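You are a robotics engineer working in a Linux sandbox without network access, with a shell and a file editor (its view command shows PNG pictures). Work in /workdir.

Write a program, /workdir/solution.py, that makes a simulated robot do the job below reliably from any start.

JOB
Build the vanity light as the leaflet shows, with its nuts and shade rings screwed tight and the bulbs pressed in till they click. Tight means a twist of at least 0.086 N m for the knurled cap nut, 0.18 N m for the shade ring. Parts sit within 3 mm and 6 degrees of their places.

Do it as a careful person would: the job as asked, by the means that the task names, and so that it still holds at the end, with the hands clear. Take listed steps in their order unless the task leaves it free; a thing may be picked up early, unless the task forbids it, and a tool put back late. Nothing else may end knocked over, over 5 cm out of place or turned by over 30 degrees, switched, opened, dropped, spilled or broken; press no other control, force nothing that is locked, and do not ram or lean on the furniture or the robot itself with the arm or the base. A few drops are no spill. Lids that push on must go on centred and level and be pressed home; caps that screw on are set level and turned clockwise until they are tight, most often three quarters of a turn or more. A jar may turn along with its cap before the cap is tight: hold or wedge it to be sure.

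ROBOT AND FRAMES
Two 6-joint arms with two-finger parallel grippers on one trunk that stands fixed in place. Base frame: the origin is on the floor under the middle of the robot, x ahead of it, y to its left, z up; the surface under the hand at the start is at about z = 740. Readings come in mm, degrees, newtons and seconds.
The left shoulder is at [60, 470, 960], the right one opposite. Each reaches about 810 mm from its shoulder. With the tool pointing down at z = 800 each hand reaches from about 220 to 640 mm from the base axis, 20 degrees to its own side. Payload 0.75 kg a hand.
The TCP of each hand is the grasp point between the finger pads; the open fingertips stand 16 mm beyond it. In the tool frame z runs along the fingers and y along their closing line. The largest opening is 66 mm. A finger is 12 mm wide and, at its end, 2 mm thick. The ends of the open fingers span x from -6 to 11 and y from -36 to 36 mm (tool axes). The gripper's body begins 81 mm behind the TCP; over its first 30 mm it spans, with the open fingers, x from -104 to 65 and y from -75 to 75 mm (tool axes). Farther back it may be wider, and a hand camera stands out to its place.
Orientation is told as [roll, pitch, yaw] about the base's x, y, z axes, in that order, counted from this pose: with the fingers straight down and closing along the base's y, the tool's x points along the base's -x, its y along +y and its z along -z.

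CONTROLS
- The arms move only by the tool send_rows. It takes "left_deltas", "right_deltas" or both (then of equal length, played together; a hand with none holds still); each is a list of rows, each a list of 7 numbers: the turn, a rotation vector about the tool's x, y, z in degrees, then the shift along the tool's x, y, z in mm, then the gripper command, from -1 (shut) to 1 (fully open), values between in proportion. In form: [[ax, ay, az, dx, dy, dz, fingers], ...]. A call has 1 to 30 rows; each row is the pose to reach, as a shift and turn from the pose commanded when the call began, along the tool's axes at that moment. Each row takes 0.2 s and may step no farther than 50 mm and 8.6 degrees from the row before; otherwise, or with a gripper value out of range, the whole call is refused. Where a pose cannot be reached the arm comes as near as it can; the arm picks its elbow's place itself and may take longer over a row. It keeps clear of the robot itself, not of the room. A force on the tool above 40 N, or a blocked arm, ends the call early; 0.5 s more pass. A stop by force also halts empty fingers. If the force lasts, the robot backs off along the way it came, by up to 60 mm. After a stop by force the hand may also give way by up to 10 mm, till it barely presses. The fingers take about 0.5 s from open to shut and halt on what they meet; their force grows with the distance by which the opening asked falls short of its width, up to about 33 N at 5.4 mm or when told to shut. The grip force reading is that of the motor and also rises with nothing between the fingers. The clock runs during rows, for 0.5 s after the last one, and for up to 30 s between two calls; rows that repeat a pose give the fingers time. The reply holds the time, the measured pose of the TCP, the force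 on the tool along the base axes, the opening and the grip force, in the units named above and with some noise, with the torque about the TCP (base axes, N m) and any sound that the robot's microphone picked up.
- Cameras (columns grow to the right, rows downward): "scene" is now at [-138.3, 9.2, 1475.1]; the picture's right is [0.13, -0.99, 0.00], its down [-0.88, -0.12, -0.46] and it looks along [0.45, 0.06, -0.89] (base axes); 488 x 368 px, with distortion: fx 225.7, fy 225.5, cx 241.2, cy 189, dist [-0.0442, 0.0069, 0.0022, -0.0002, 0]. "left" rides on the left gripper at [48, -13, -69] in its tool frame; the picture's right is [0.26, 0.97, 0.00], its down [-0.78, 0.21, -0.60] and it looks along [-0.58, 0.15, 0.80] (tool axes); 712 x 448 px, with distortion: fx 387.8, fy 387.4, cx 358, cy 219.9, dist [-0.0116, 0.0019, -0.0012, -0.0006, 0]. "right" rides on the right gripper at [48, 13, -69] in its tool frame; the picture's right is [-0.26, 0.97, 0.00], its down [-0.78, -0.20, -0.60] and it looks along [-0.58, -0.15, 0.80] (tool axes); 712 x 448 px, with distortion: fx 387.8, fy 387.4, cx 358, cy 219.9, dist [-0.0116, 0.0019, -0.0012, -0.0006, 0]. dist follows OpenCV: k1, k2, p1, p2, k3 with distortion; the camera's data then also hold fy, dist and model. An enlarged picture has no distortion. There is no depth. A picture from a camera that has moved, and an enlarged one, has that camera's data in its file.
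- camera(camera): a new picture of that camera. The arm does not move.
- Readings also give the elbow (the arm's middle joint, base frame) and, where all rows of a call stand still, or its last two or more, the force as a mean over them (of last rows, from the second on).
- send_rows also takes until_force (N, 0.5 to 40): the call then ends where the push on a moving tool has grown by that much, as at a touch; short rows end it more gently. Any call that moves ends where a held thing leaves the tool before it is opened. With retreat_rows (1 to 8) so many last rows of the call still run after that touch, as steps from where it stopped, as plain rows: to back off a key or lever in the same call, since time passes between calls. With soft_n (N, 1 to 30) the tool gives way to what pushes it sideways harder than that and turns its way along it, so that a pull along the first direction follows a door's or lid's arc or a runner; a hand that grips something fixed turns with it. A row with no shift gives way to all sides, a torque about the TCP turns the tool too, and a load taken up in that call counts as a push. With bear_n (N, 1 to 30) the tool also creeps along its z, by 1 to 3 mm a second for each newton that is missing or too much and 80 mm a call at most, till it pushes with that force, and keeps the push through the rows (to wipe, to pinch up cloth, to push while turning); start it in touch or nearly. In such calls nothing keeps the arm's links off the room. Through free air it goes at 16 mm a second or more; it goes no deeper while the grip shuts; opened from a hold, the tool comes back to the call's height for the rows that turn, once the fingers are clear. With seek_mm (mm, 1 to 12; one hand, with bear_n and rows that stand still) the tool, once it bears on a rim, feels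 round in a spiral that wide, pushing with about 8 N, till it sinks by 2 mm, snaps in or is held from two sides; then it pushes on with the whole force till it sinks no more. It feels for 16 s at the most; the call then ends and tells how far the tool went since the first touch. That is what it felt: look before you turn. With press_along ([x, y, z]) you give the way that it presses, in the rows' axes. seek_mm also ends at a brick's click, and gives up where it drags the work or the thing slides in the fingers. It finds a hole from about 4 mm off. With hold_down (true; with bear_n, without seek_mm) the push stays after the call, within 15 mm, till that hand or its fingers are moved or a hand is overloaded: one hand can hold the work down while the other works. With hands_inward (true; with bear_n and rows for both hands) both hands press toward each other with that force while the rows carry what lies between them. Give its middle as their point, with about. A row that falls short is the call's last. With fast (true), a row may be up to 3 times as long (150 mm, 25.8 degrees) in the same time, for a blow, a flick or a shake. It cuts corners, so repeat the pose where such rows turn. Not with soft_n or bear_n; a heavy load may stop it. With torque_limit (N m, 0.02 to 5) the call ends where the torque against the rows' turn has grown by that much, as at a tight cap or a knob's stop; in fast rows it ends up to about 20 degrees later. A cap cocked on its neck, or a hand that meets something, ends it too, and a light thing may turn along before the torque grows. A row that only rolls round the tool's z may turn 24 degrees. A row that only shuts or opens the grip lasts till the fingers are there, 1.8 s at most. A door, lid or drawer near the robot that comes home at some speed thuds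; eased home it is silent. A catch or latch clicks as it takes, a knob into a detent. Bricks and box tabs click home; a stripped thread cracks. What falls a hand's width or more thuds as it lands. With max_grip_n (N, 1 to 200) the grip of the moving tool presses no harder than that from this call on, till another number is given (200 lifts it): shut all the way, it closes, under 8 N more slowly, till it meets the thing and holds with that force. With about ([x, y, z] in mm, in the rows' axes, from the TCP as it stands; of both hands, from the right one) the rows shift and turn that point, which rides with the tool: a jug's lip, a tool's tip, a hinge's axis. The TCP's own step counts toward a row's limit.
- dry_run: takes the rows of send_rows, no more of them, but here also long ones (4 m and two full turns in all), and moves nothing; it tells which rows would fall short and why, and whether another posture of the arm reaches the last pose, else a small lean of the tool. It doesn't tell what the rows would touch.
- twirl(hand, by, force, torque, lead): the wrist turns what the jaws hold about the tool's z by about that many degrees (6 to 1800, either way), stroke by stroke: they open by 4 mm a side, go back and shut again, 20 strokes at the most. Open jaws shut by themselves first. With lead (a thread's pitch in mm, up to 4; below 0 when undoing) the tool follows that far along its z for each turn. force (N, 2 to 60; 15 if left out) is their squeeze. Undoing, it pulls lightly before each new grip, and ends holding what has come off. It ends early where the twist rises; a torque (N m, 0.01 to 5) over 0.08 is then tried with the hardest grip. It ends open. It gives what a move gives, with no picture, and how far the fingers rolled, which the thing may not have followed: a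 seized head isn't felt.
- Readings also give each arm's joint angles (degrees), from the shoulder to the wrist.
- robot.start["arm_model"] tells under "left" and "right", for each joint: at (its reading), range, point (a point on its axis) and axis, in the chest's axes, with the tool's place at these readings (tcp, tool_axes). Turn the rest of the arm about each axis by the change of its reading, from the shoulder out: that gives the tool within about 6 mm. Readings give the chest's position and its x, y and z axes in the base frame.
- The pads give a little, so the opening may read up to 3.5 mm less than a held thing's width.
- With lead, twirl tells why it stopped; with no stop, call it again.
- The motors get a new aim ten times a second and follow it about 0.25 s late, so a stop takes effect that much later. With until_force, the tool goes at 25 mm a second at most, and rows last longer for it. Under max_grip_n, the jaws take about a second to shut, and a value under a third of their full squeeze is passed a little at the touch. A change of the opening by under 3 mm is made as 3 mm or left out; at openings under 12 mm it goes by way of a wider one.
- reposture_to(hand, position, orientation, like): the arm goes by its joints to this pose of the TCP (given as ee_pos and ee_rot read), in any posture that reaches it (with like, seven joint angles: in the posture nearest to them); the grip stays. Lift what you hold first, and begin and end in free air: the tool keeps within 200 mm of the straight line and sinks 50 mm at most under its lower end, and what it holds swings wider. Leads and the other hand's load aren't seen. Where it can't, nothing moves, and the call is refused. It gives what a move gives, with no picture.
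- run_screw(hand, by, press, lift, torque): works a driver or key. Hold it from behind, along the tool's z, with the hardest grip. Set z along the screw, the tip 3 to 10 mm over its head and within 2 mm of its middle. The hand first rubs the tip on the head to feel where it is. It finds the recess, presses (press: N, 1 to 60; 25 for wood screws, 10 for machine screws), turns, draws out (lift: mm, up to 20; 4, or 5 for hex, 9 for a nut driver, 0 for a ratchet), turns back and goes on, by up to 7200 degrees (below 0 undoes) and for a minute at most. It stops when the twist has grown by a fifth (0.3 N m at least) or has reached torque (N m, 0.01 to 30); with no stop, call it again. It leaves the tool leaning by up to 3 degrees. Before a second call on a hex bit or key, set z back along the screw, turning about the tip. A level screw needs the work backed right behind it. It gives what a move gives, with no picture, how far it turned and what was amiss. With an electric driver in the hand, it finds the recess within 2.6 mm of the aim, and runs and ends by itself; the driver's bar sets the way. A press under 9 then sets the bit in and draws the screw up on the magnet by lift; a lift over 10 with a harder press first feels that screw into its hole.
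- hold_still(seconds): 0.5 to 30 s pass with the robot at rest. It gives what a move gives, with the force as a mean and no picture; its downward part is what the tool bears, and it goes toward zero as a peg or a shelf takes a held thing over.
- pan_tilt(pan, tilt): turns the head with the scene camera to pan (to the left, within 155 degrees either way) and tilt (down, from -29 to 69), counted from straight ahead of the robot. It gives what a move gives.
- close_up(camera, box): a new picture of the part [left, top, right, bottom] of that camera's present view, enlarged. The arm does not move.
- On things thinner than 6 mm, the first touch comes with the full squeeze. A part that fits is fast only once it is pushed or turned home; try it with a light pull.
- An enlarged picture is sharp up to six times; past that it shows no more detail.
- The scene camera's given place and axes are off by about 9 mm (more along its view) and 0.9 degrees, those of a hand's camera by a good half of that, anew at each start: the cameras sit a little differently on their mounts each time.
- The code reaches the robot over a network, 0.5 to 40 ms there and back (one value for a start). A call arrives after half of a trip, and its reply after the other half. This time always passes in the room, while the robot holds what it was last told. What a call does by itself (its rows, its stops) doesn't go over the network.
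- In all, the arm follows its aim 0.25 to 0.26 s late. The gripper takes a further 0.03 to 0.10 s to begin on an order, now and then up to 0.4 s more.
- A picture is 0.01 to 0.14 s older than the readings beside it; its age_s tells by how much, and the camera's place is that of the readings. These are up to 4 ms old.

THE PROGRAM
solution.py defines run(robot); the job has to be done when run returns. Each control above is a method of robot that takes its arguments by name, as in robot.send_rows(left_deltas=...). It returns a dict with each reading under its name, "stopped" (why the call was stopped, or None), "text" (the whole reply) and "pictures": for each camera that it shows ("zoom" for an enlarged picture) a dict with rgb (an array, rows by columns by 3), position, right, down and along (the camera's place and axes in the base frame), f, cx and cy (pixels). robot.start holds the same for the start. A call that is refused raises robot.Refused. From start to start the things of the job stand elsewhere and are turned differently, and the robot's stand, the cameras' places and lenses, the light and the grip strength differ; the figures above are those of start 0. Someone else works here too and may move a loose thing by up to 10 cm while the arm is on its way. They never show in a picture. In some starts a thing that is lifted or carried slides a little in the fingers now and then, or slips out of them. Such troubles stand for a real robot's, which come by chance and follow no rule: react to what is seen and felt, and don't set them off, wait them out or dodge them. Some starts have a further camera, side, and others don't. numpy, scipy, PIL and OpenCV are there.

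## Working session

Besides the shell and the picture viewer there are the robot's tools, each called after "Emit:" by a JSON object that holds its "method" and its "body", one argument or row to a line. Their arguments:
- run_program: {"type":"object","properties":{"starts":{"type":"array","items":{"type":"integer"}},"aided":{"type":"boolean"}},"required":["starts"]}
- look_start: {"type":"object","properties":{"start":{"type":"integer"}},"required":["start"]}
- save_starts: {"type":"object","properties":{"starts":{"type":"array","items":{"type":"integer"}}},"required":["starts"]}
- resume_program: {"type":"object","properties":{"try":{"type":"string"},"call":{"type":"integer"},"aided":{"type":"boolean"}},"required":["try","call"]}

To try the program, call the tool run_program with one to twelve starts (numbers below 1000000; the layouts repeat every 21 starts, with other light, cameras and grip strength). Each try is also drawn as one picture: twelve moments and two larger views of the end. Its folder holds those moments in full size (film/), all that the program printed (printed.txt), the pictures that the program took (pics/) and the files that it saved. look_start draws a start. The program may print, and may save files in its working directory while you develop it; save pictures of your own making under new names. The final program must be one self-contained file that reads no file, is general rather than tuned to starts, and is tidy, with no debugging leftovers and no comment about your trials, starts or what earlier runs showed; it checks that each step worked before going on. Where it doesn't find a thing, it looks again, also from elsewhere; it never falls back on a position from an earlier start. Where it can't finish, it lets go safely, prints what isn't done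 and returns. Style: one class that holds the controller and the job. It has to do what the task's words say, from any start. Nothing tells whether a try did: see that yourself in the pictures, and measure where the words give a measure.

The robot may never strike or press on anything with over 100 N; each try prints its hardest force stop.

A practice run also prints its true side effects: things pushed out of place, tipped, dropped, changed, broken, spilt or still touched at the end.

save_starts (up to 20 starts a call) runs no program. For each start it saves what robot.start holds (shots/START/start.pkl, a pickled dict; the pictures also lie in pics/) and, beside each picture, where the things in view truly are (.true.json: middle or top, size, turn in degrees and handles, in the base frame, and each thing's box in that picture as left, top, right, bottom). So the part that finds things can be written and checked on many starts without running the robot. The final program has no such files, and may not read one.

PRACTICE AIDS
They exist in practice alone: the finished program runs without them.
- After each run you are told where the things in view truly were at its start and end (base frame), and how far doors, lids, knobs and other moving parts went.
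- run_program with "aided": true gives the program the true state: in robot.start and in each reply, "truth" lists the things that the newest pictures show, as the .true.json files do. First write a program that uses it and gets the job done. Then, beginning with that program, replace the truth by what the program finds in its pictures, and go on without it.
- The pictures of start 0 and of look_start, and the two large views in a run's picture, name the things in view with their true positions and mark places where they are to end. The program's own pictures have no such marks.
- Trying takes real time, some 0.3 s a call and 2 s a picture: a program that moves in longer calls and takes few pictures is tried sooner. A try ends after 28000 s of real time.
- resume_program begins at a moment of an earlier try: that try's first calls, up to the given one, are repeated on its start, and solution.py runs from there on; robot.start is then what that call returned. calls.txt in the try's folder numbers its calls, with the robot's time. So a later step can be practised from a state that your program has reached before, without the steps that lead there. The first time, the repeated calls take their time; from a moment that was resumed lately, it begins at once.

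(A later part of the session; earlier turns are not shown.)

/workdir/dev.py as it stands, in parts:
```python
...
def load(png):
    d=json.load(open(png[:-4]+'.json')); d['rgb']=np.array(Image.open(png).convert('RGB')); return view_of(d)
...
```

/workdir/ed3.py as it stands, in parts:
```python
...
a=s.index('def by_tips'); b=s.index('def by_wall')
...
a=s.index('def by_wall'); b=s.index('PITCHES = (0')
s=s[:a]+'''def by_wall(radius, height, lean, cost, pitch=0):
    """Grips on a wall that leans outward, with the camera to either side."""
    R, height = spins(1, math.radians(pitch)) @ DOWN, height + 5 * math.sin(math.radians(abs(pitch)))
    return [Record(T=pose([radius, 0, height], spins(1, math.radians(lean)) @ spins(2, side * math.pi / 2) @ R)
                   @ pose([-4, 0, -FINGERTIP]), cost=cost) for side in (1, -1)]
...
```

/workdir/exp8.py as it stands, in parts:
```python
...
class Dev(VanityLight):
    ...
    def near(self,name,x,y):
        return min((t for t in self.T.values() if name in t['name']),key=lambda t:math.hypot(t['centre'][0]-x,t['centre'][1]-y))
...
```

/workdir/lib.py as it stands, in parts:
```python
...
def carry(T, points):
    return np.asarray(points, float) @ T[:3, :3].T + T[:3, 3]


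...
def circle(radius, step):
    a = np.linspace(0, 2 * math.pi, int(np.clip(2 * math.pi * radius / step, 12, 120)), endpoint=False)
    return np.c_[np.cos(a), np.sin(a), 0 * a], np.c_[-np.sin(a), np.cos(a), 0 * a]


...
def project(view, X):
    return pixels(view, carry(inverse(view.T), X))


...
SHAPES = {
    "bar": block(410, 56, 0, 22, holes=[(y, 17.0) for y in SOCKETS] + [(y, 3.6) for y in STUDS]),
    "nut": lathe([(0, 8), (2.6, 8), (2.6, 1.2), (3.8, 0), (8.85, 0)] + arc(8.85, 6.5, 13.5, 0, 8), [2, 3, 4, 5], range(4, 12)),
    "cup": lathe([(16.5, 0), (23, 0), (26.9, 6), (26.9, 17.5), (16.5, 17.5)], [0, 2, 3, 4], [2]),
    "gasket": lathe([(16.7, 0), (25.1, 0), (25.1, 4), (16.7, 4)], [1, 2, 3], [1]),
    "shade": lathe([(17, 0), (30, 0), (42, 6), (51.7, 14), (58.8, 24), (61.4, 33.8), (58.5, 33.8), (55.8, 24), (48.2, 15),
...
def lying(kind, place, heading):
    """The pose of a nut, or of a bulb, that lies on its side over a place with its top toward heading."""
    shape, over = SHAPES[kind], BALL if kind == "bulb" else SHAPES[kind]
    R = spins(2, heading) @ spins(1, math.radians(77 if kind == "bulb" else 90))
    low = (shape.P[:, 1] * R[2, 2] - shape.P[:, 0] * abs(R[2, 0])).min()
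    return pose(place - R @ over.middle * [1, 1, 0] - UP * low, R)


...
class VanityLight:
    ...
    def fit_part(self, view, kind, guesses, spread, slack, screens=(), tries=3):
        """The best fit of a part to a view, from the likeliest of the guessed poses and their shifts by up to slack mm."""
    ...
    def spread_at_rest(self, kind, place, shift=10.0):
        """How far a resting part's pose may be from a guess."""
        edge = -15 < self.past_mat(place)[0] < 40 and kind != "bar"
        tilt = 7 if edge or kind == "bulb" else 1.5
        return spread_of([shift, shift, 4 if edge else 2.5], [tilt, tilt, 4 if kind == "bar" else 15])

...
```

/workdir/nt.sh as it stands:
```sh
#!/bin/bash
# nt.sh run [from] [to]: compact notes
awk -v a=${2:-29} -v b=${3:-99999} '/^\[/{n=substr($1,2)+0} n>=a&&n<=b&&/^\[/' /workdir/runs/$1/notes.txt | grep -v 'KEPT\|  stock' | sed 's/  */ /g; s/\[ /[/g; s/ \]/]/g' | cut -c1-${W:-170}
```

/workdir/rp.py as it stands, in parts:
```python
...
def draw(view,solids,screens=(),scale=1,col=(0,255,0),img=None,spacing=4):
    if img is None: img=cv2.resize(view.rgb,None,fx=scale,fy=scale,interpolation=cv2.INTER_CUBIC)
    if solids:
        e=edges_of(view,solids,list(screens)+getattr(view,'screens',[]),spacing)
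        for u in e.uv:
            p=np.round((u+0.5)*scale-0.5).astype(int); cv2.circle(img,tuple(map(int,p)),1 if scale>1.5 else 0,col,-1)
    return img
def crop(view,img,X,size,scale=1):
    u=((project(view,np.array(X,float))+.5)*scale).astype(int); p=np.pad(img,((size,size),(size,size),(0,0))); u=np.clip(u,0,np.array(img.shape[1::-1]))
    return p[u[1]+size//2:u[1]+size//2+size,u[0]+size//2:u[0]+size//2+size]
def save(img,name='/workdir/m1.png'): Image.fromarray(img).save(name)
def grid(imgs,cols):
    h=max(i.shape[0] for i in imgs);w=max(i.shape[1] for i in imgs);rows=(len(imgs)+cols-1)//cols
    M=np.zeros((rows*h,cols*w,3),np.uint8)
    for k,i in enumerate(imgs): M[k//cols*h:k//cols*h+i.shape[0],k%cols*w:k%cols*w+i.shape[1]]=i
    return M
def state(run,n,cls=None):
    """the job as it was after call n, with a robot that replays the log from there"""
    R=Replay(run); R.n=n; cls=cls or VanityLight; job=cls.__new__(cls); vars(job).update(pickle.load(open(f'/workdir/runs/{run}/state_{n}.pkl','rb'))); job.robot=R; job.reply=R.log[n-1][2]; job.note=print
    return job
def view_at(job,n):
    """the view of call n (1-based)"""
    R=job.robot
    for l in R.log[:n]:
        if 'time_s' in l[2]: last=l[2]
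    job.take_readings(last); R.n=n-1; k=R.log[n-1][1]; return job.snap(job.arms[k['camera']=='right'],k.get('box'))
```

```bash
cd /workdir; for s in 84 85 88 89 91 94; do echo "== $s"; grep "DROP\|FOUND\|HITCH\|fallen" runs/025_start$s/notes.txt | grep -v "slipped out" | sed 's/  */ /g; s/\[ /[/g; s/ \]/]/g; s/askew False slot False//; s/\.0,/,/g; s/\.0\]/]/g' | awk '{k=$3$4$5$6$7$8; if($3=="HITCH"&&k==last){n++; next} if(n) print "   x" n; n=0; last=k; print}' | cut -c1-150 > /tmp/$s.txt; head -48 /tmp/$s.txt; done | head -150
```

```text
== 84
[56 70.9] DROP nut [-39.94 -129.15 75.03]
[74 83.9] fallen nut [409.9 39.02 777.88] 0.73 0.80 new 0.66 tilt 2
[74 83.9] FOUND nut 0 [409.9 39.02 777.88] askew True slot False TRUTH [([403, 30, 775], 0)]
[96 138.7] HITCH a move was cut short: out of reach
   x1
[147 208.3] DROP cup [-34.6 -207.91 68.09]
[155 217.2] fallen cup [422.61 -138.26 757.93] 0.80 0.80 new 0.25 tilt 2
[155 217.2] fallen cup [410.23 -48.23 786.25] 0.79 0.80 new 0.62 tilt 40
[155 217.2] FOUND cup 0 [410.23 -48.23 786.25] askew True slot False TRUTH [([409, -50, 786], 41), ([335, -161, 758], 0), ([420, -140, 758], 0)]
[178 252.8] DROP cup [-3.46 189.84 107.35]
[186 260.8] fallen cup [437.99 341.19 795.93] 0.86 0.88 new 0.56 tilt 1
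[186 260.8] FOUND cup 0 [437.99 341.19 795.93] askew True slot False TRUTH [([439, 339, 796], 0)]
[209 293.8] DROP cup [-42.84 80.31 91.52]
[213 298.6] FOUND cup 0 [624.82 51.55 753.2]  TRUTH [([443, 149, 796], 0), ([336, 230, 758], 180)]
[222 309.2] HITCH the fingers missed the cup
[226 313.6] HITCH the cup is not where it was
[232 320.7] FOUND cup 0 [585.21 -328.67 750.2]  TRUTH [([443, 149, 796], 0), ([443, 10, 796], 0)]
[235 325.6] HITCH the cup is not where it was
[241 331.1] fallen cup [536.99 -416.29 746.28] 0.18 0.26 new 0.38 tilt 1
[241 331.1] fallen cup [536.47 -415.72 747.75] 0.18 0.27 new 0.37 tilt 2
[241 331.1] fallen cup [646.36 -394.34 753.85] 0.10 0.33 new 0.34 tilt 5
[241 331.1] fallen cup [548.25 -421.04 747.94] 0.09 0.25 new 0.38 tilt 7
[241 331.1] fallen cup [559.34 -450.65 743.8] 0.09 0.31 new 0.41 tilt 12
[241 331.1] fallen cup [615.42 -416.89 748.38] 0.09 0.25 new 0.32 tilt 8
[241 331.1] fallen cup [655.36 -395.29 745.72] 0.09 0.30 new 0.38 tilt 13
[241 331.1] fallen cup [553.9 -415. 750.58] 0.08 0.25 new 0.37 tilt 4
[266 363.1] FOUND cup 0 [334.24 232.56 754.26]  TRUTH []
[309 422] DROP shade [-50.74 -1.37 113.43]
[317 430.5] fallen shade [379.31 140.59 789.49] 0.85 0.87 new 0.84 tilt 41
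[317 430.5] FOUND shade 0 [379.31 140.59 789.49] askew True slot False TRUTH [([379, 139, 789], 42)]
[340 464.2] DROP shade [25.28 -190.2 121.71]
[348 471.9] fallen shade [467.03 -79.07 790.33] 0.82 0.83 new 0.77 tilt 40
[348 471.9] FOUND shade 0 [467.03 -79.07 790.33] askew True slot False TRUTH [([444, 149, 822], 1), ([361, 138, 774], 14), ([466, -81, 788], 40)]
[384 517.5] fallen shade [537.97 158.84 817.39] 0.70 0.80 new 0.79 tilt 47
[384 517.5] FOUND shade 0 [537.97 158.84 817.39] askew True slot False TRUTH [([442, 150, 822], 0), ([317, 354, 766], 0)]
[386 525.8] HITCH the shade is not where it was
[392 531.6] fallen shade [686. 100.35 795.33] 0.41 0.40 new 0.49 tilt 29
[392 531.6] fallen shade [673.62 41.09 783.04] 0.39 0.40 new 0.42 tilt 25
[392 531.6] fallen shade [678.59 156.82 782.2] 0.38 0.39 new 0.51 tilt 62
[392 531.6] fallen shade [691.87 71.51 786.79] 0.38 0.38 new 0.47 tilt 33
[392 531.6] fallen shade [676.68 157.63 784.19] 0.38 0.38 new 0.51 tilt 63
[392 531.6] fallen shade [691.24 114.56 793.3] 0.38 0.43 new 0.46 tilt 30
[392 531.6] fallen shade [699.04 159.52 785.62] 0.37 0.36 new 0.44 tilt 56
[392 531.6] fallen shade [667.5 84.14 774.01] 0.35 0.47 new 0.55 tilt 9
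[398 542.2] FOUND shade 0 [315.91 355.43 768.06]  TRUTH [([442, 150, 822], 0), ([443, 10, 822], 0)]
[418 566.4] DROP ring [-60.66 -28.12 119.8]
[422 570.2] FOUND ring 0 [346.68 108.9 760.97]  TRUTH [([346, 107, 759], 180), ([329, 63, 759], 0)]
[475 634.4] DROP bulb [-41.36 -67.21 125.77]
== 85
[39 44.7] FOUND bar 0 [322.77 131.71 760.49]  TRUTH [([315, 133, 760], 0)]
[60 73] DROP nut [-62.69 14.9 60.]
[68 80.4] FOUND nut 0 [387.59 167.67 759.64]  TRUTH [([379, 170, 759], 0)]
[98 124.2] HITCH the nut did not go onto its post
[118 158.9] DROP cup [-44.95 -196.69 67.27]
[122 162.7] FOUND cup 0 [339.99 -53.64 755.65]  TRUTH [([277, -142, 756], 19), ([340, -44, 758], 180)]
[146 194.4] DROP cup [21.68 198.43 68.15]
[154 202.4] fallen cup [478.76 339.97 785.99] 0.73 0.74 new 0.56 tilt 48
[154 202.4] FOUND cup 0 [478.76 339.97 785.99] askew True slot False TRUTH [([471, 350, 787], 48)]
[185 248.5] DROP cup [0.62 191.4 104.69]
[193 256.4] fallen cup [450.44 331.13 795.71] 0.79 0.80 new 0.61 tilt 2
[193 256.4] FOUND cup 0 [450.44 331.13 795.71] askew True slot False TRUTH [([443, 150, 796], 0), ([444, 340, 796], 0)]
[233 313.7] DROP shade [-34.35 -146.49 123.84]
[241 321.8] fallen shade [383.18 -7.36 790.87] 0.87 0.88 new 0.82 tilt 41
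[241 321.8] FOUND shade 0 [383.18 -7.36 790.87] askew True slot False TRUTH [([381, 2, 789], 41)]
[264 355.1] DROP shade [-42.84 86.36 142.83]
[272 362.6] fallen shade [374.67 269.11 782.99] 0.90 0.91 new 0.79 tilt 28
[272 362.6] FOUND shade 0 [374.67 269.11 782.99] askew True slot False TRUTH [([443, 151, 822], 0), ([369, 277, 781], 29)]
[295 395.1] DROP shade [24.1 -113.03 131.56]
[304 405.6] fallen shade [543.14 118.8 849.5] 0.75 0.85 new 0.81 tilt 45
[304 405.6] FOUND shade 0 [543.14 118.8 849.5] askew True slot False TRUTH [([443, 151, 822], 0), ([502, 57, 785], 36)]
[306 412.5] HITCH the shade is not where it was
[312 417.9] fallen shade [506.01 48.17 785.57] 0.76 0.81 new 0.83 tilt 34
[312 417.9] FOUND shade 0 [506.01 48.17 785.57] askew True slot False TRUTH [([443, 151, 822], 0), ([444, 290, 822], 0), ([502, 57, 785], 36)]
[319 430.5] HITCH the shade lies otherwise in the fingers
[336 448.8] DROP ring [39. 39.26 128.01]
[342 455.2] FOUND ring 0 [530.35 218.3 759.48]  TRUTH [([330, 79, 759], 0), ([524, 228, 759], 180)]
[389 516.1] DROP bulb [0.35 -149.69 133.55]
[398 529.5] fallen bulb [453.56 29.12 849.77] 0.54 0.56 new 0.48 tilt 70
[398 529.5] fallen bulb [453.13 28.29 850.72] 0.54 0.55 new 0.48 tilt 71
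[398 529.5] fallen bulb [459.39 47.99 858.19] 0.52 0.56 new 0.41 tilt 100
[398 529.5] fallen bulb [459.4 48. 858.24] 0.51 0.55 new 0.41 tilt 101
[398 529.5] fallen bulb [452.75 27.62 851.62] 0.50 0.53 new 0.48 tilt 72
[398 529.5] fallen bulb [459.78 49.42 856.01] 0.50 0.54 new 0.42 tilt 96
[398 529.5] fallen bulb [460.68 47.44 857.09] 0.49 0.52 new 0.40 tilt 94
[398 529.5] fallen bulb [442.71 54. 852.02] 0.48 0.52 new 0.42 tilt 74
[427 597] FOUND bulb 0 [0. 0. -162.95] askew False slot True TRUTH [([443, 37, 859], 114)]
[427 597] HITCH a bulb was not found
[469 656.1] HITCH the bulb did not go onto its post
== 88
[61 78.8] DROP nut [-54.73 -95.44 60.]
[74 88.9] FOUND nut 0 [346.19 56.52 757.24]  TRUTH [([342, 56, 758], 90)]
[106 131.9] HITCH the hand did not get to its place
[110 136.6] HITCH the nut is out of reach
[144 184.1] DROP cup [-65.03 -110.46 75.59]
[153 197.5] fallen cup [379.52 37.7 765.76] 0.79 0.80 new 0.69 tilt 26
[153 197.5] FOUND cup 0 [379.52 37.7 765.76] askew True slot False TRUTH [([375, 37, 767], 26), ([420, -140, 758], 0)]
[173 228.1] DROP cup [-72.93 -210.41 60.]
[181 237.2] fallen cup [369.19 -60.62 766.11] 0.76 0.76 new 0.76 tilt 25
[181 237.2] FOUND cup 0 [369.19 -60.62 766.11] askew True slot False TRUTH [([367, -61, 762], 12)]
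[207 275.3] FOUND cup 0 [366.66 -293.54 759.27]  TRUTH [([365, -293, 758], 0)]
[224 299.3] DROP cup [-28.89 47.88 100.59]
[232 307.4] fallen cup [352.7 201.52 752.65] 0.72 0.75 new 0.85 tilt 11
[232 307.4] FOUND cup 0 [352.7 201.52 752.65] askew True slot False TRUTH [([351, 201, 758], 180), ([443, 290, 796], 0), ([443, 10, 796], 0)]
[273 369.8] DROP shade [38.28 -87.41 121.53]
[281 378] fallen shade [506.62 76. 786.19] 0.78 0.79 new 0.75 tilt 34
[281 378] FOUND shade 0 [506.62 76. 786.19] askew True slot False TRUTH [([505, 76, 784], 35)]
[301 410.8] DROP shade [-57.34 -187.65 108.27]
[309 418.7] fallen shade [376.64 -45.47 786.42] 0.82 0.83 new 0.86 tilt 32
[309 418.7] FOUND shade 0 [376.64 -45.47 786.42] askew True slot False TRUTH [([443, 151, 822], 0), ([514, 72, 780], 26), ([375, -43, 782], 32)]
[330 450.7] HITCH the shade is out of reach
[336 458.7] DROP shade [6.32 175.56 126.38]
[344 466.2] fallen shade [439.3 409.97 776.27] 0.88 0.88 new 0.82 tilt 13
[344 466.2] FOUND shade 0 [439.3 409.97 776.27] askew True slot False TRUTH [([443, 149, 822], 0), ([437, 411, 774], 13)]
[365 494.6] DROP ring [-55.79 0.78 142.82]
[373 502.8] fallen ring [241.91 -1.33 762.91] 0.53 0.78 new 0.69 tilt 99
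[373 502.8] fallen ring [242.02 -0.73 763.59] 0.52 0.79 new 0.69 tilt 99
[373 502.8] fallen ring [241.96 -1.07 763.23] 0.52 0.79 new 0.69 tilt 99
[373 502.8] fallen ring [240.54 15.07 760.68] 0.44 0.76 new 0.70 tilt 95
[373 502.8] fallen ring [240.32 47.68 759.45] 0.43 0.76 new 0.71 tilt 95
[373 502.8] fallen ring [240.35 61.36 760.36] 0.42 0.82 new 0.77 tilt 95
[373 502.8] fallen ring [240.74 58.19 764.62] 0.40 0.78 new 0.75 tilt 95
[373 502.8] fallen ring [298.6 11.56 771.99] 0.26 0.60 new 0.65 tilt 94
[404 548.8] FOUND ring 0 [0. 0. -190.2] askew False slot True TRUTH [([409, 150, 833], 66), ([330, 187, 759], 0)]
[404 548.8] HITCH a ring was not found
[443 605.9] HITCH a move was cut short: stopped in row 11 (left hand): the force on the tool passed its limit at 40 N (the readings are from after the
== 89
[52 64.9] DROP nut [14.57 -19.97 129.77]
[70 78.3] fallen nut [547.21 -13.81 759.23] 0.71 0.83 new 0.71 tilt 86
[70 78.3] FOUND nut 0 [547.21 -13.81 759.23] askew True slot False TRUTH [([546, -23, 758], 87)]
[79 119.7] HITCH the nut lies otherwise in the fingers
[112 160] HITCH the fingers missed the cup
[118 167.2] DROP cup [2.41 -176.07 107.74]
[126 175.8] fallen cup [441.95 -133.76 796.13] 0.80 0.81 new 0.54 tilt 2
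[126 175.8] FOUND cup 0 [441.95 -133.76 796.13] askew True slot False TRUTH [([443, -136, 796], 0), ([346, -270, 758], 0)]
[147 206.2] DROP cup [-50.98 21.5 109.95]
[156 218.4] FOUND cup 0 [345. -269.68 756.42]  TRUTH [([443, -90, 796], 0), ([381, 73, 768], 31)]
[175 242.2] HITCH the cup is not where it was
[181 248.4] fallen cup [586.79 -124.03 774.8] 0.63 0.63 new 0.60 tilt 47
[181 248.4] FOUND cup 0 [586.79 -124.03 774.8] askew True slot False TRUTH [([443, -90, 796], 0)]
[190 262.2] HITCH the fingers missed the cup
   x1
[198 269.6] HITCH the cup is not where it was
[204 275.3] fallen cup [660.72 -38.98 775.88] 0.72 0.72 new 0.74 tilt 51
[204 275.3] FOUND cup 0 [660.72 -38.98 775.88] askew True slot False TRUTH [([443, -90, 796], 0), ([443, 50, 796], 0)]
[204 275.3] HITCH no cup can be reached
[210 285.7] fallen cup [665.34 -41.45 768.69] 0.72 0.72 new 0.74 tilt 50
[210 285.7] FOUND cup 0 [665.34 -41.45 768.69] askew True slot False TRUTH [([443, -90, 796], 0)]
[210 285.7] HITCH no cup can be reached
[216 296.3] fallen cup [657.11 -39.42 778.55] 0.72 0.72 new 0.75 tilt 50
```

```bash
cd /workdir && for r in 018_start7 018_start10 024_start63 024_start69 024_start72; do echo == $r; grep "PICK\|HITCH the [a-z]* sl\|held thing left\|part 0" runs/$r/notes.txt | grep -B3 -A2 "HITCH the \(cup\|shade\) sl" | grep -v "part 0" | sed 's/  */ /g' | cut -c1-105; done; grep -l "held thing left" runs/0*/notes.txt | tr '\n' ' '; grep -h "slid in" -B4 runs/0*/notes.txt | cut -c1-140
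```

```text
== 018_start7
[90 93.3] PICK cup right cost 4.4 grip 6 [ 331.43 -227.08 748.14] lean 28 d 421 q456 [-21. 64. 148.] to 0
[100 104.3] STOPPED send_rows stopped in row 5 (right hand): the held thing left the tool; the commanded 
[100 104.3] HITCH the cup slipped out of the fingers
[100 104.3] PICK cup right cost 4.5 grip 6 [ 341.75 -383.91 747.39] lean 28 d 334 q456 [-29. 51. 148.] to
[122 124.7] PICK cup right cost 9.1 grip 0 [ 335.9 -218.09 749.27] lean 1 d 370 q456 [ 1. 38. 4.] to [330
[128 135.0] STOPPED send_rows stopped in row 6 (right hand): the held thing left the tool; the commanded 
[128 135.0] HITCH the cup slipped out of the fingers
[137 143.1] PICK cup left cost 1.6 grip 2 [349.86 -43.98 748.43] lean 10 d 552 q456 [-5. 57. 1.] to 140.0
== 018_start10
[382 324.2] PICK shade right cost 17.2 grip 2 [625.15 -86.87 752.58] lean 19 d 564 q456 [ 7. 53. 92.] to 
[394 336.6] STOPPED send_rows stopped in row 4 (right hand): the held thing left the tool; the commanded 
[394 336.6] HITCH the shade slipped out of the fingers
[399 339.5] PICK shade right cost 11.2 grip 1 [ 585.75 -102.69 751.39] lean 19 d 530 q456 [-11. 48. -50.]
[417 354.3] PICK shade left cost 1.7 grip 0 [ 357.14 -107.3 749. ] lean 18 d 529 q456 [ 6. 47. 67.] to 14
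[428 365.5] HITCH the shade slipped out of the fingers
== 024_start63
[233 353.4] PICK cup right cost 8.7 grip 2 [ 422.96 -139.86 748.71] lean 10 d 454 q456 [ 2. 39. 1.] to [3
[240 363.4] STOPPED send_rows stopped in row 4 (right hand): the held thing left the tool; the commanded 
[241 364.9] HITCH the cup slipped out of the fingers
[245 368.1] PICK cup right cost 8.7 grip 2 [ 423.7 -138.74 750.17] lean 11 d 454 q456 [ 2. 39. 0.] to [33
== 024_start69
[450 596.6] PICK shade right cost 4.9 grip 0 [ 579.33 -191.24 753.69] lean 19 d 519 q456 [22. 51. 16.] to
[457 604.9] STOPPED send_rows stopped in row 5 (right hand): the held thing left the tool; the commanded 
[458 606.4] HITCH the shade slipped out of the fingers
[465 614.1] PICK shade right cost 4.9 grip 0 [ 545.68 -157.46 750.09] lean 17 d 522 q456 [21. 54. 12.] to
== 024_start72
[410 543.6] PICK shade left cost 1.6 grip 1 [420.57 523.51 751.47] lean 16 d 482 q456 [-0. 72. 81.] to 14
[417 552.2] STOPPED send_rows stopped in row 5 (left hand): the held thing left the tool; the commanded p
[418 553.7] HITCH the shade slipped out of the fingers
[422 556.6] PICK shade left cost 1.6 grip 1 [494.68 483.12 751.19] lean 17 d 526 q456 [-9. 77. 53.] to 14
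runs/010_start5/notes.txt runs/015_start9/notes.txt runs/016_start1/notes.txt runs/016_start6/notes.txt runs/016_start9/notes.txt runs/017_start10/notes.txt runs/017_start4/notes.txt runs/017_start7/notes.txt runs/018_start1/notes.txt runs/018_start10/notes.txt runs/018_start4/notes.txt runs/018_start6/notes.txt runs/018_start7/notes.txt runs/019_start22/notes.txt runs/019_start24/notes.txt runs/019_start31/notes.txt runs/020_start22/notes.txt runs/020_start23/notes.txt runs/020_start27/notes.txt runs/021_start33/notes.txt runs/021_start34/notes.txt runs/021_start35/notes.txt runs/021_start36/notes.txt runs/021_start37/notes.txt runs/021_start38/notes.txt runs/022_start39/notes.txt runs/022_start40/notes.txt runs/022_start42/notes.txt runs/022_start43/notes.txt runs/022_start44/notes.txt runs/022_start45/notes.txt runs/022_start46/notes.txt runs/022_start48/notes.txt runs/023_start49/notes.txt runs/023_start50/notes.txt runs/023_start51/notes.txt runs/023_start52/notes.txt runs/023_start53/notes.txt runs/023_start55/notes.txt runs/024_start63/notes.txt runs/024_start66/notes.txt runs/024_start69/notes.txt runs/024_start71/notes.txt runs/024_start72/notes.txt runs/024_start74/notes.txt runs/025_start84/notes.txt [80 86.2]     fixture hidden
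[80 86.2]     part 0.81 0.81 n180 [ 0.25 -0.45  2.37] axis [0.01 0.01 1.  ] z 751.4
[81 87.5]     settle [ 0.82  0.8  -0.41  0.06 -0.06 -0.11]
[82 88.4]     gap 8.5 high 0.2
[84 91.2] HITCH the gasket slid in the fingers
```

```bash
cd /workdir && W=200 ./nt.sh 025_start91 56 84 | grep -v "calib\|settle\|TRUE\|seat 0" | head -24; echo ...; W=200 ./nt.sh 025_start84 88 104 | grep -v "calib\|settle\|TRUE\|seat 0" | head -20
```

```text
[57 68.8] PICK nut right cost 2.0 grip 4 [418.1 -296.07 748.91] lean 20 d 441 q456 [-15. 61. 145.] to -70.0
[60 73.5] fixture hidden
[60 73.5] part 0.81 0.81 n54 [-0.78 -4.89 -1.98] axis [0. 0. 1.] z 746.9
[62 75.8] gap 16.5 high -0.4
[63 77.1] DELIVER nut cost 0.7 -70.0 lean 20 d 530 q456 [2. 46. 1.]
[64 79.7] DROP nut [-8.87 -116.53 112.51]
[66 82.1] FORGET nut [437.36 -59.78 859.21]
[66 82.1] HITCH the nut slipped out of the fingers
[66 82.1] SEARCH nut [437.36 -59.78 859.21] 0
[71 83.5] SEARCH nut [437.36 -59.78 859.21] 0.7
[76 85.8] FOUND nut 0 [302.18 496.44 757.9] askew False slot False TRUTH [([434.0, -59.0, 797.0], 0)]
[76 85.8] PICK nut right cost 2.2 grip 3 [263.91 -342.06 739.87] lean 21 d 318 q456 [-0. 49. -4.] to -70.0
[78 89.0] fixture hidden
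[78 89.0] part 0.85 0.85 n54 [-1.28 -1.14 0.93] axis [0.03 -0.01 1.] z 740.8
[80 91.5] gap 16.9 high 0.2
[81 92.8] DELIVER nut cost 1.6 -70.0 lean 20 d 528 q456 [-13. 49. -138.]
[83 95.8] load 0.88 n68 [-3.57 -0.49 -1.12 1.19 -9.61 0.55] at [-1.21 -0.48 20.22] gap 16.9
...
[89 130.3] fixture hidden
[89 130.3] part 0.60 0.62 n86 [-27.26 -2.73 -3.5] axis [1. 0.02 0.02] z 745.4
[89 130.3] PICK nut right cost 9.2 grip 12 [249.76 -261.15 745.42] lean 41 d 402 q456 [23. 72. 16.] to -70.0
[91 131.7] fixture hidden
[91 131.7] part 0.64 0.64 n91 [26.13 -0.98 0.98] axis [-0.99 -0.12 0.02] z 746.4
[91 131.7] PICK nut right cost 18.9 grip 42 [275.89 -262.13 746.39] lean 11 d 329 q456 [12. 41. 25.] to [326.22 -7.72]
[93 133.5] fixture hidden
[93 133.5] part 0.54 0.59 n90 [-25.39 -16.82 4.21] axis [1. 0.03 0.] z 750.6
[93 133.5] PICK nut right cost 9.2 grip 12 [250.5 -278.95 750.6] lean 42 d 396 q456 [22. 73. 15.] to -70.0
[95 134.9] fixture hidden
[95 134.9] part 0.65 0.65 n89 [25.53 16.85 -2.06] axis [-0.99 -0.11 0.01] z 748.5
[96 138.7] > send_rows right hand out of reach, approached as far as the arm can: row 15 (row 15: the arm would meet the robot's body; short by 22.0 mm and 15.0 degrees)
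[96 138.7] HITCH a move was cut short: out of reach
[96 138.7] PICK nut right cost 20.9 grip 42 [276.03 -262.1 748.54] lean 11 d 328 q456 [12. 41. 25.] to [326.22 -7.72]
[97 140.2] UNSURE [0.22 1.78 -0.51 -0.26 0.4 -0.28]
[100 142.1] fixture hidden
[100 142.1] part 0.56 0.60 n87 [-26.1 -1.88 -1.12] axis [1. 0.03 0.01] z 747.4
[100 142.1] PICK nut right cost 12.4 grip 27 [249.93 -263.98 747.42] lean 36 d 389 q456 [22. 67. 17.] to -70.0
[102 143.6] fixture hidden
[102 143.6] part 0.63 0.63 n89 [25.93 1.88 -1.33] axis [-0.99 -0.13 0.] z 746.1
```

```bash
cd /workdir && W=210 ./nt.sh 025_start91 84 100 | grep -v "calib\|settle\|TRUE\|seat 0" | tail -n +2 | head -14; echo ...; grep -n "out of reach" runs/025_start94/notes.txt | head -2 | cut -c1-200;  W=200 ./nt.sh 025_start94 460 476 | grep -v "calib\|settle\|TRUE\|seat 0" | head -14; cat > t9.py <<'E'
from rp import *
job=state('025_start84',86) if os.path.exists('runs/025_start84/state_86.pkl') else None
print(sorted(int(f.split('_')[-1][:-4]) for f in glob.glob('runs/025_start84/state_*'))[:14])
E
python3 t9.py
```

```text
[88 102.6] STOPPED send_rows stopped in row 3 (right hand): it sank and bears again, or is held from two sides; the commanded pose is now the measured one
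[88 102.6] > send_rows the right tool went since the first touch: [-1.1, -0.5, -5.2]
[88 102.6] sought 42.7 [-0.58 -70.02]
[90 104.8] UNSURE [0.08 1.52 -0.15 0.06 0.4 0.04]
[90 104.8] PICK nut left cost 15.1 grip 12 [311.3 496.23 757.94] lean 55 d 171 q456 [-111. 59. -34.] to 70.0
[91 107.7] UNSURE [0.66 0.57 -0.03 -1.16 0.44 1.54]
[94 112.0] > send_rows left hand out of reach, approached as far as the arm can: row 10 (row 10: the arm would meet the robot's body; short by 7.0 mm and 8.0 degrees)
[94 112.0] HITCH a move was cut short: out of reach
[94 112.0] PICK nut left cost 15.1 grip 12 [311.3 496.23 757.94] lean 55 d 171 q456 [-111. 59. -34.] to 70.0
[95 112.8] > send_rows left hand out of reach, approached as far as the arm can: row 1 (row 1: the arm would meet the robot's body; short by 15.0 mm and 15.0 degrees)
[95 112.8] HITCH a move was cut short: out of reach
[95 112.8] PICK nut left cost 15.1 grip 12 [311.3 496.23 757.94] lean 55 d 171 q456 [-111. 59. -34.] to 70.0
[96 113.6] > send_rows left hand out of reach, approached as far as the arm can: row 1 (row 1: the arm would meet the robot's body; short by 16.0 mm and 15.0 degrees)
[96 113.6] HITCH a move was cut short: out of reach
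...
814:[470 641.5]    > send_rows left hand out of reach, approached as far as the arm can: row 8 (row 8: the arm would meet the robot's body; short by 31.0 mm and 8.0 degrees)
815:[470 641.5] HITCH a move was cut short: out of reach
[461 631.8] POST bulb 0.0 left lean 0 d 475 q456 [-1. 71. -0.]
[463 634.0] press 4 [0.69 0.11 -1.32 -0.17 -0.45 0.12] [0.5, -1.5, 7.8]
[464 634.9] press 8 [1.98 -0.61 -1.37 -0.41 -0.89 0.01] [1.9, -1.6, 11.8]
[465 635.8] press 12 [3.46 -2.01 -2.21 -0.88 -1.31 0.01] [3.0, -3.9, 16.3]
[466 636.8] > send_rows heard: snap
[466 636.8] press 16 [3.46 -2.21 -2.6 -0.93 -1.4 -0.09] [2.1, -0.7, 22.8]
[469 639.2] PICK bulb left cost 8.3 grip 5 [307.29 532.13 759.5] lean 45 d 149 q456 [99. 48. 12.] to 140.0
[470 641.5] > send_rows left hand out of reach, approached as far as the arm can: row 8 (row 8: the arm would meet the robot's body; short by 31.0 mm and 8.0 degrees)
[470 641.5] HITCH a move was cut short: out of reach
[470 641.5] PICK bulb left cost 8.3 grip 5 [307.29 532.13 759.5] lean 45 d 149 q456 [99. 48. 12.] to 140.0
[471 642.4] > send_rows left hand out of reach, approached as far as the arm can: row 1 (row 1: the arm would meet the robot's body; short by 27.0 mm and 6.0 degrees)
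[471 642.4] HITCH a move was cut short: out of reach
[471 642.4] PICK bulb left cost 8.3 grip 5 [307.29 532.13 759.5] lean 45 d 149 q456 [99. 48. 12.] to 140.0
[472 643.1] > send_rows left hand out of reach, approached as far as the arm can: row 1 (row 1: the arm would meet the robot's body; short by 26.0 mm and 6.0 degrees)
[30, 36, 45, 55, 58, 74, 79, 86, 96, 107, 120, 125, 131, 140]
```

```bash
cd /workdir && cat > t9.py <<'E'
from rp import *
job=state('025_start84',86)
ims=[]
for n in (89,91,93,95):
    v=view_at(job,n); c=np.array([263,-262,748.]); 
    ims.append(crop(v,draw(v,[],scale=4),c,440,4))
    out=[]
    for h in (0,math.pi):
        f=job.fit_part(v,'nut',[lying('nut',np.array([263,-262,740.]),h+d) for d in (0,.14)],job.spread_at_rest('nut',c),18,[],5)
        ims.append(crop(v,draw(v,[(SHAPES['nut'],f.T)],scale=4),c,440,4)); out.append((round(f.score,2),f.count,f.place,f.T[:3,2]))
    print(n,out)
os.system('rm -f m1.png'); save(grid([ims[i] for i in (0,3,6,9,1,4,7,10,2,5,8,11)],4))
E
python3 t9.py
```

```text
89 [(0.62, 86, array([ 259.75, -260.91,  745.87]), array([1.  , 0.02, 0.02])), (0.57, 62, array([ 267.38, -262.27,  748.6 ]), array([-0.99, -0.13, -0.04]))]
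91 [(0.56, 64, array([ 273.47, -262.52,  750.11]), array([ 0.99,  0.09, -0.04])), (0.64, 91, array([ 265.98, -263.33,  746.62]), array([-0.99, -0.12,  0.02]))]
93 [(0.62, 89, array([ 260.02, -261.48,  745.9 ]), array([1.  , 0.03, 0.01])), (0.55, 66, array([ 266.41, -263.27,  752.65]), array([-1.  , -0.09,  0.03]))]
95 [(0.66, 61, array([ 272.73, -262.51,  749.55]), array([ 0.99,  0.12, -0.04])), (0.65, 89, array([ 266.08, -263.19,  748.58]), array([-0.99, -0.11,  0.01]))]
```

View /workdir/m1.png

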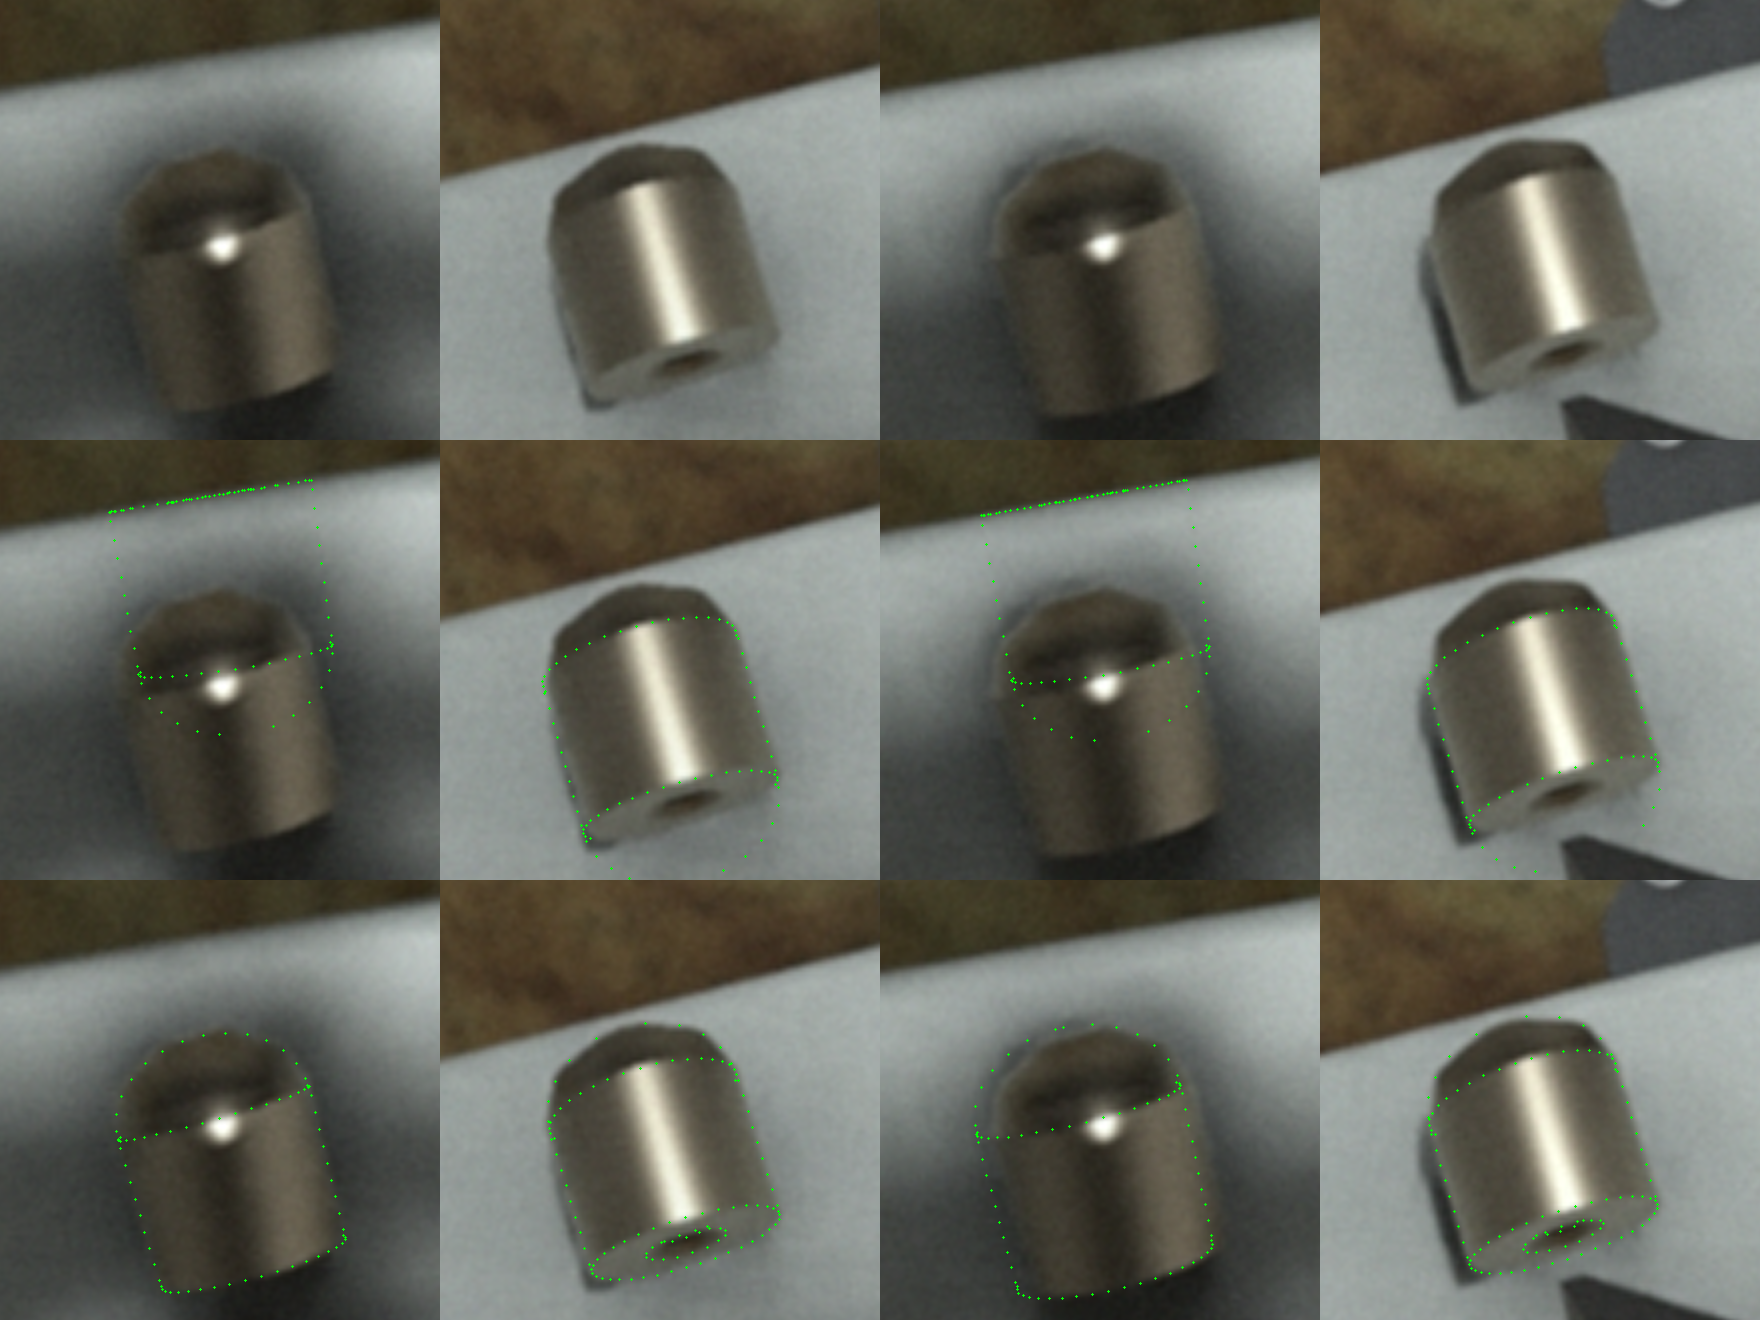

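```bash
cd /workdir && cat > n1.py <<'E'
from rp import *
data=[]
for run in sorted(glob.glob('runs/019_*')+glob.glob('runs/024_*')+glob.glob('runs/025_*')):
    run=run[5:]
    try: s,log=pickle.load(open(f'runs/{run}/log.pkl','rb'))
    except Exception: continue
    states=sorted(int(f.split('_')[-1][:-4]) for f in glob.glob(f'runs/{run}/state_*'))
    for i,(n,k,r,st) in enumerate(log):
        if n!='camera' or not states or i<states[0]: continue
        p=r['pictures'][k['camera']]
        for t in r.get('truth',[]):
            if 'cap nut' in t['name'] and t['tilt']>75 and t['centre'][2]<762 and np.linalg.norm(np.array(p['position'])-t['centre'])<190:
                try:
                    job=state(run,max(x for x in states if x<=i)); v=view_at(job,i+1)
                except Exception as e: print(run,e); continue
                c=np.array(t['centre'],float); near=[q for q in job.parts if q.kind=='nut' and np.linalg.norm(q.T[:3,3]-c)<40]
                if v.gap<25 or not near: continue
                v.arm=None; data.append((run,i+1,v,carry(near[0].T,SHAPES['nut'].middle),t,job.mat))
                print(run,i+1,t['centre'],t['yaw'],near[0].T[:3,2])
pickle.dump(data,open('nuts.pkl','wb'))
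E
python3 n1.py 2>&1 | tail -32
```

```text
024_start63 122 [262.0, -262.0, 749.0] -82.0 [-0.99 -0.11 -0.  ]
024_start63 133 [319.0, -4.0, 758.0] 179.0 [0. 1. 0.]
024_start67 153 [637.0, -57.0, 749.0] -93.0 [ 1.   -0.02  0.03]
024_start67 167 [330.0, -7.0, 758.0] -3.0 [0. 1. 0.]
024_start67 170 [330.0, -7.0, 758.0] -3.0 [0. 1. 0.]
024_start67 173 [330.0, -7.0, 758.0] -3.0 [0. 1. 0.]
024_start67 176 [330.0, -7.0, 758.0] -3.0 [0. 1. 0.]
024_start67 179 [330.0, -7.0, 758.0] -3.0 [-0.    1.    0.02]
024_start67 182 [330.0, -7.0, 758.0] -3.0 [-0.    1.    0.02]
024_start67 193 [320.0, 117.0, 759.0] -119.0 [-0.  0.  1.]
025_start84 89 [262.0, -262.0, 749.0] -82.0 [-0.99 -0.13 -0.  ]
025_start84 91 [262.0, -262.0, 749.0] -82.0 [-0.99 -0.13 -0.  ]
025_start84 93 [262.0, -262.0, 749.0] -82.0 [-0.99 -0.13 -0.  ]
025_start84 95 [262.0, -262.0, 749.0] -82.0 [-0.99 -0.13 -0.  ]
025_start84 100 [262.0, -262.0, 749.0] -82.0 [-0.99 -0.11  0.01]
025_start84 102 [262.0, -262.0, 749.0] -82.0 [-0.99 -0.11  0.01]
025_start84 104 [262.0, -262.0, 749.0] -82.0 [-0.99 -0.11  0.01]
025_start84 106 [262.0, -262.0, 749.0] -82.0 [-0.99 -0.11  0.01]
025_start84 111 [262.0, -262.0, 749.0] -82.0 [-0.99 -0.12  0.02]
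025_start84 113 [262.0, -262.0, 749.0] -82.0 [-0.99 -0.12  0.02]
025_start84 115 [262.0, -262.0, 749.0] -82.0 [-0.99 -0.12  0.02]
025_start84 128 [321.0, 2.0, 758.0] -178.0 [0. 1. 0.]
025_start88 76 [342.0, 56.0, 758.0] 80.0 [ 0.99 -0.17 -0.  ]
025_start88 100 [637.0, -57.0, 749.0] -93.0 [ 1.   -0.01  0.06]
025_start88 102 [637.0, -57.0, 749.0] -93.0 [ 1.   -0.01  0.06]
025_start88 110 [637.0, -57.0, 749.0] -93.0 [ 0.98 -0.05  0.2 ]
025_start88 112 [637.0, -57.0, 749.0] -93.0 [ 1.   -0.    0.08]
025_start88 126 [319.0, -4.0, 758.0] -2.0 [0. 1. 0.]
025_start89 91 [546.0, -23.0, 758.0] -24.0 [-0.91  0.41  0.07]
```

```bash
cd /workdir && cat > t9.py <<'E'
from rp import *
D=pickle.load(open('nuts.pkl','rb')); ims=[]
for i,(run,n,v,c,t,mat) in enumerate(D):
    im=draw(v,[],scale=2); a=project(v,np.array([c,c+[14,0,0],c+[0,14,0]]))*2
    cv2.circle(im,tuple(a[1].astype(int)),4,(255,0,0),-1); cv2.circle(im,tuple(a[2].astype(int)),4,(0,255,0),-1)
    im=crop(v,im,c,220,2).copy(); cv2.putText(im,f'{i} {run[-2:]}:{n}',(3,14),0,.5,(255,255,0),1); ims.append(im)
os.system('rm -f m1.png'); save(grid(ims,8))
E
python3 t9.py; W=150 ./nt.sh 025_start88 98 135 | grep -v "calib\|settle\|TRUE\|seat 0\|UNSURE\|hidden" | head -24
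```

```text
[100 126.7] part 0.66 0.66 n80 [-1.25 -0.03 -7.28] axis [0.98 -0.04 0.21] z 740.2
[100 126.7] PICK nut right cost 43.6 grip 44 [632.47 -56.36 740.15] lean 38 d 583 q456 [-9. 32. -132.] to [322.49 -13.38]
[102 128.2] part 0.75 0.75 n84 [-2.17 0.02 8.13] axis [0.98 -0.05 0.2] z 748.3
[106 131.9] HITCH the hand did not get to its place
[106 131.9] PICK nut right cost 37.7 grip 45 [630.3 -56.34 748.28] lean 37 d 585 q456 [-8. 34. 48.] to [322.49 -13.38]
[110 136.6] part 0.66 0.66 n86 [-0.49 0.18 2.21] axis [1. -0. 0.08] z 750.5
[110 136.6] HITCH the nut is out of reach
[110 136.6] PICK nut right cost 38.6 grip 47 [629.81 -56.16 750.49] lean 39 d 579 q456 [-13. 30. 53.] to [322.49 -13.38]
[112 138.2] part 0.70 0.70 n80 [-0.02 0.05 -1.11] axis [1. -0. 0.07] z 749.4
[117 142.7] gap 16.8 high 4.6
[118 144.0] DELIVER nut cost 18.9 [322.49 -13.38] lean 31 d 466 q456 [44. 38. -68.]
[120 146.7] load 0.81 n94 [1.22 0.14 0.54 0.2 2.9 0.29] at [14.67 0.13 12.82] gap 15.4
[121 148.1] put down [1.57 -0.37 0.53 -0.19 -0.1 -0.18]
[123 151.2] PICK nut left cost 12.8 grip 11 [324.06 -13.76 757.85] lean 43 d 448 q456 [-74. 37. 98.] to 70.0
[126 156.1] part 0.83 0.83 n54 [0.07 -0.81 -1.11] axis [-0.02 1. 0.03] z 756.7
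[128 158.4] gap 16.5 high 1.2
[129 159.8] DELIVER nut cost 5.1 70.0 lean 48 d 412 q456 [63. 57. 52.]
[131 162.4] load 0.83 n64 [-0.25 -0.2 -1.15 0.42 -0.22 0.42] at [0.83 -0.18 18.22] gap 16.5
[133 164.9] lower to 42.0: 43.0 [-0.16 69.96] [-6.2, 7.8, 8.1]
[135 168.4] PICK cup right cost 2.4 grip 4 [300.83 -161.34 752.98] lean 8 d 404 q456 [8. 48. -145.] to -140.0
```

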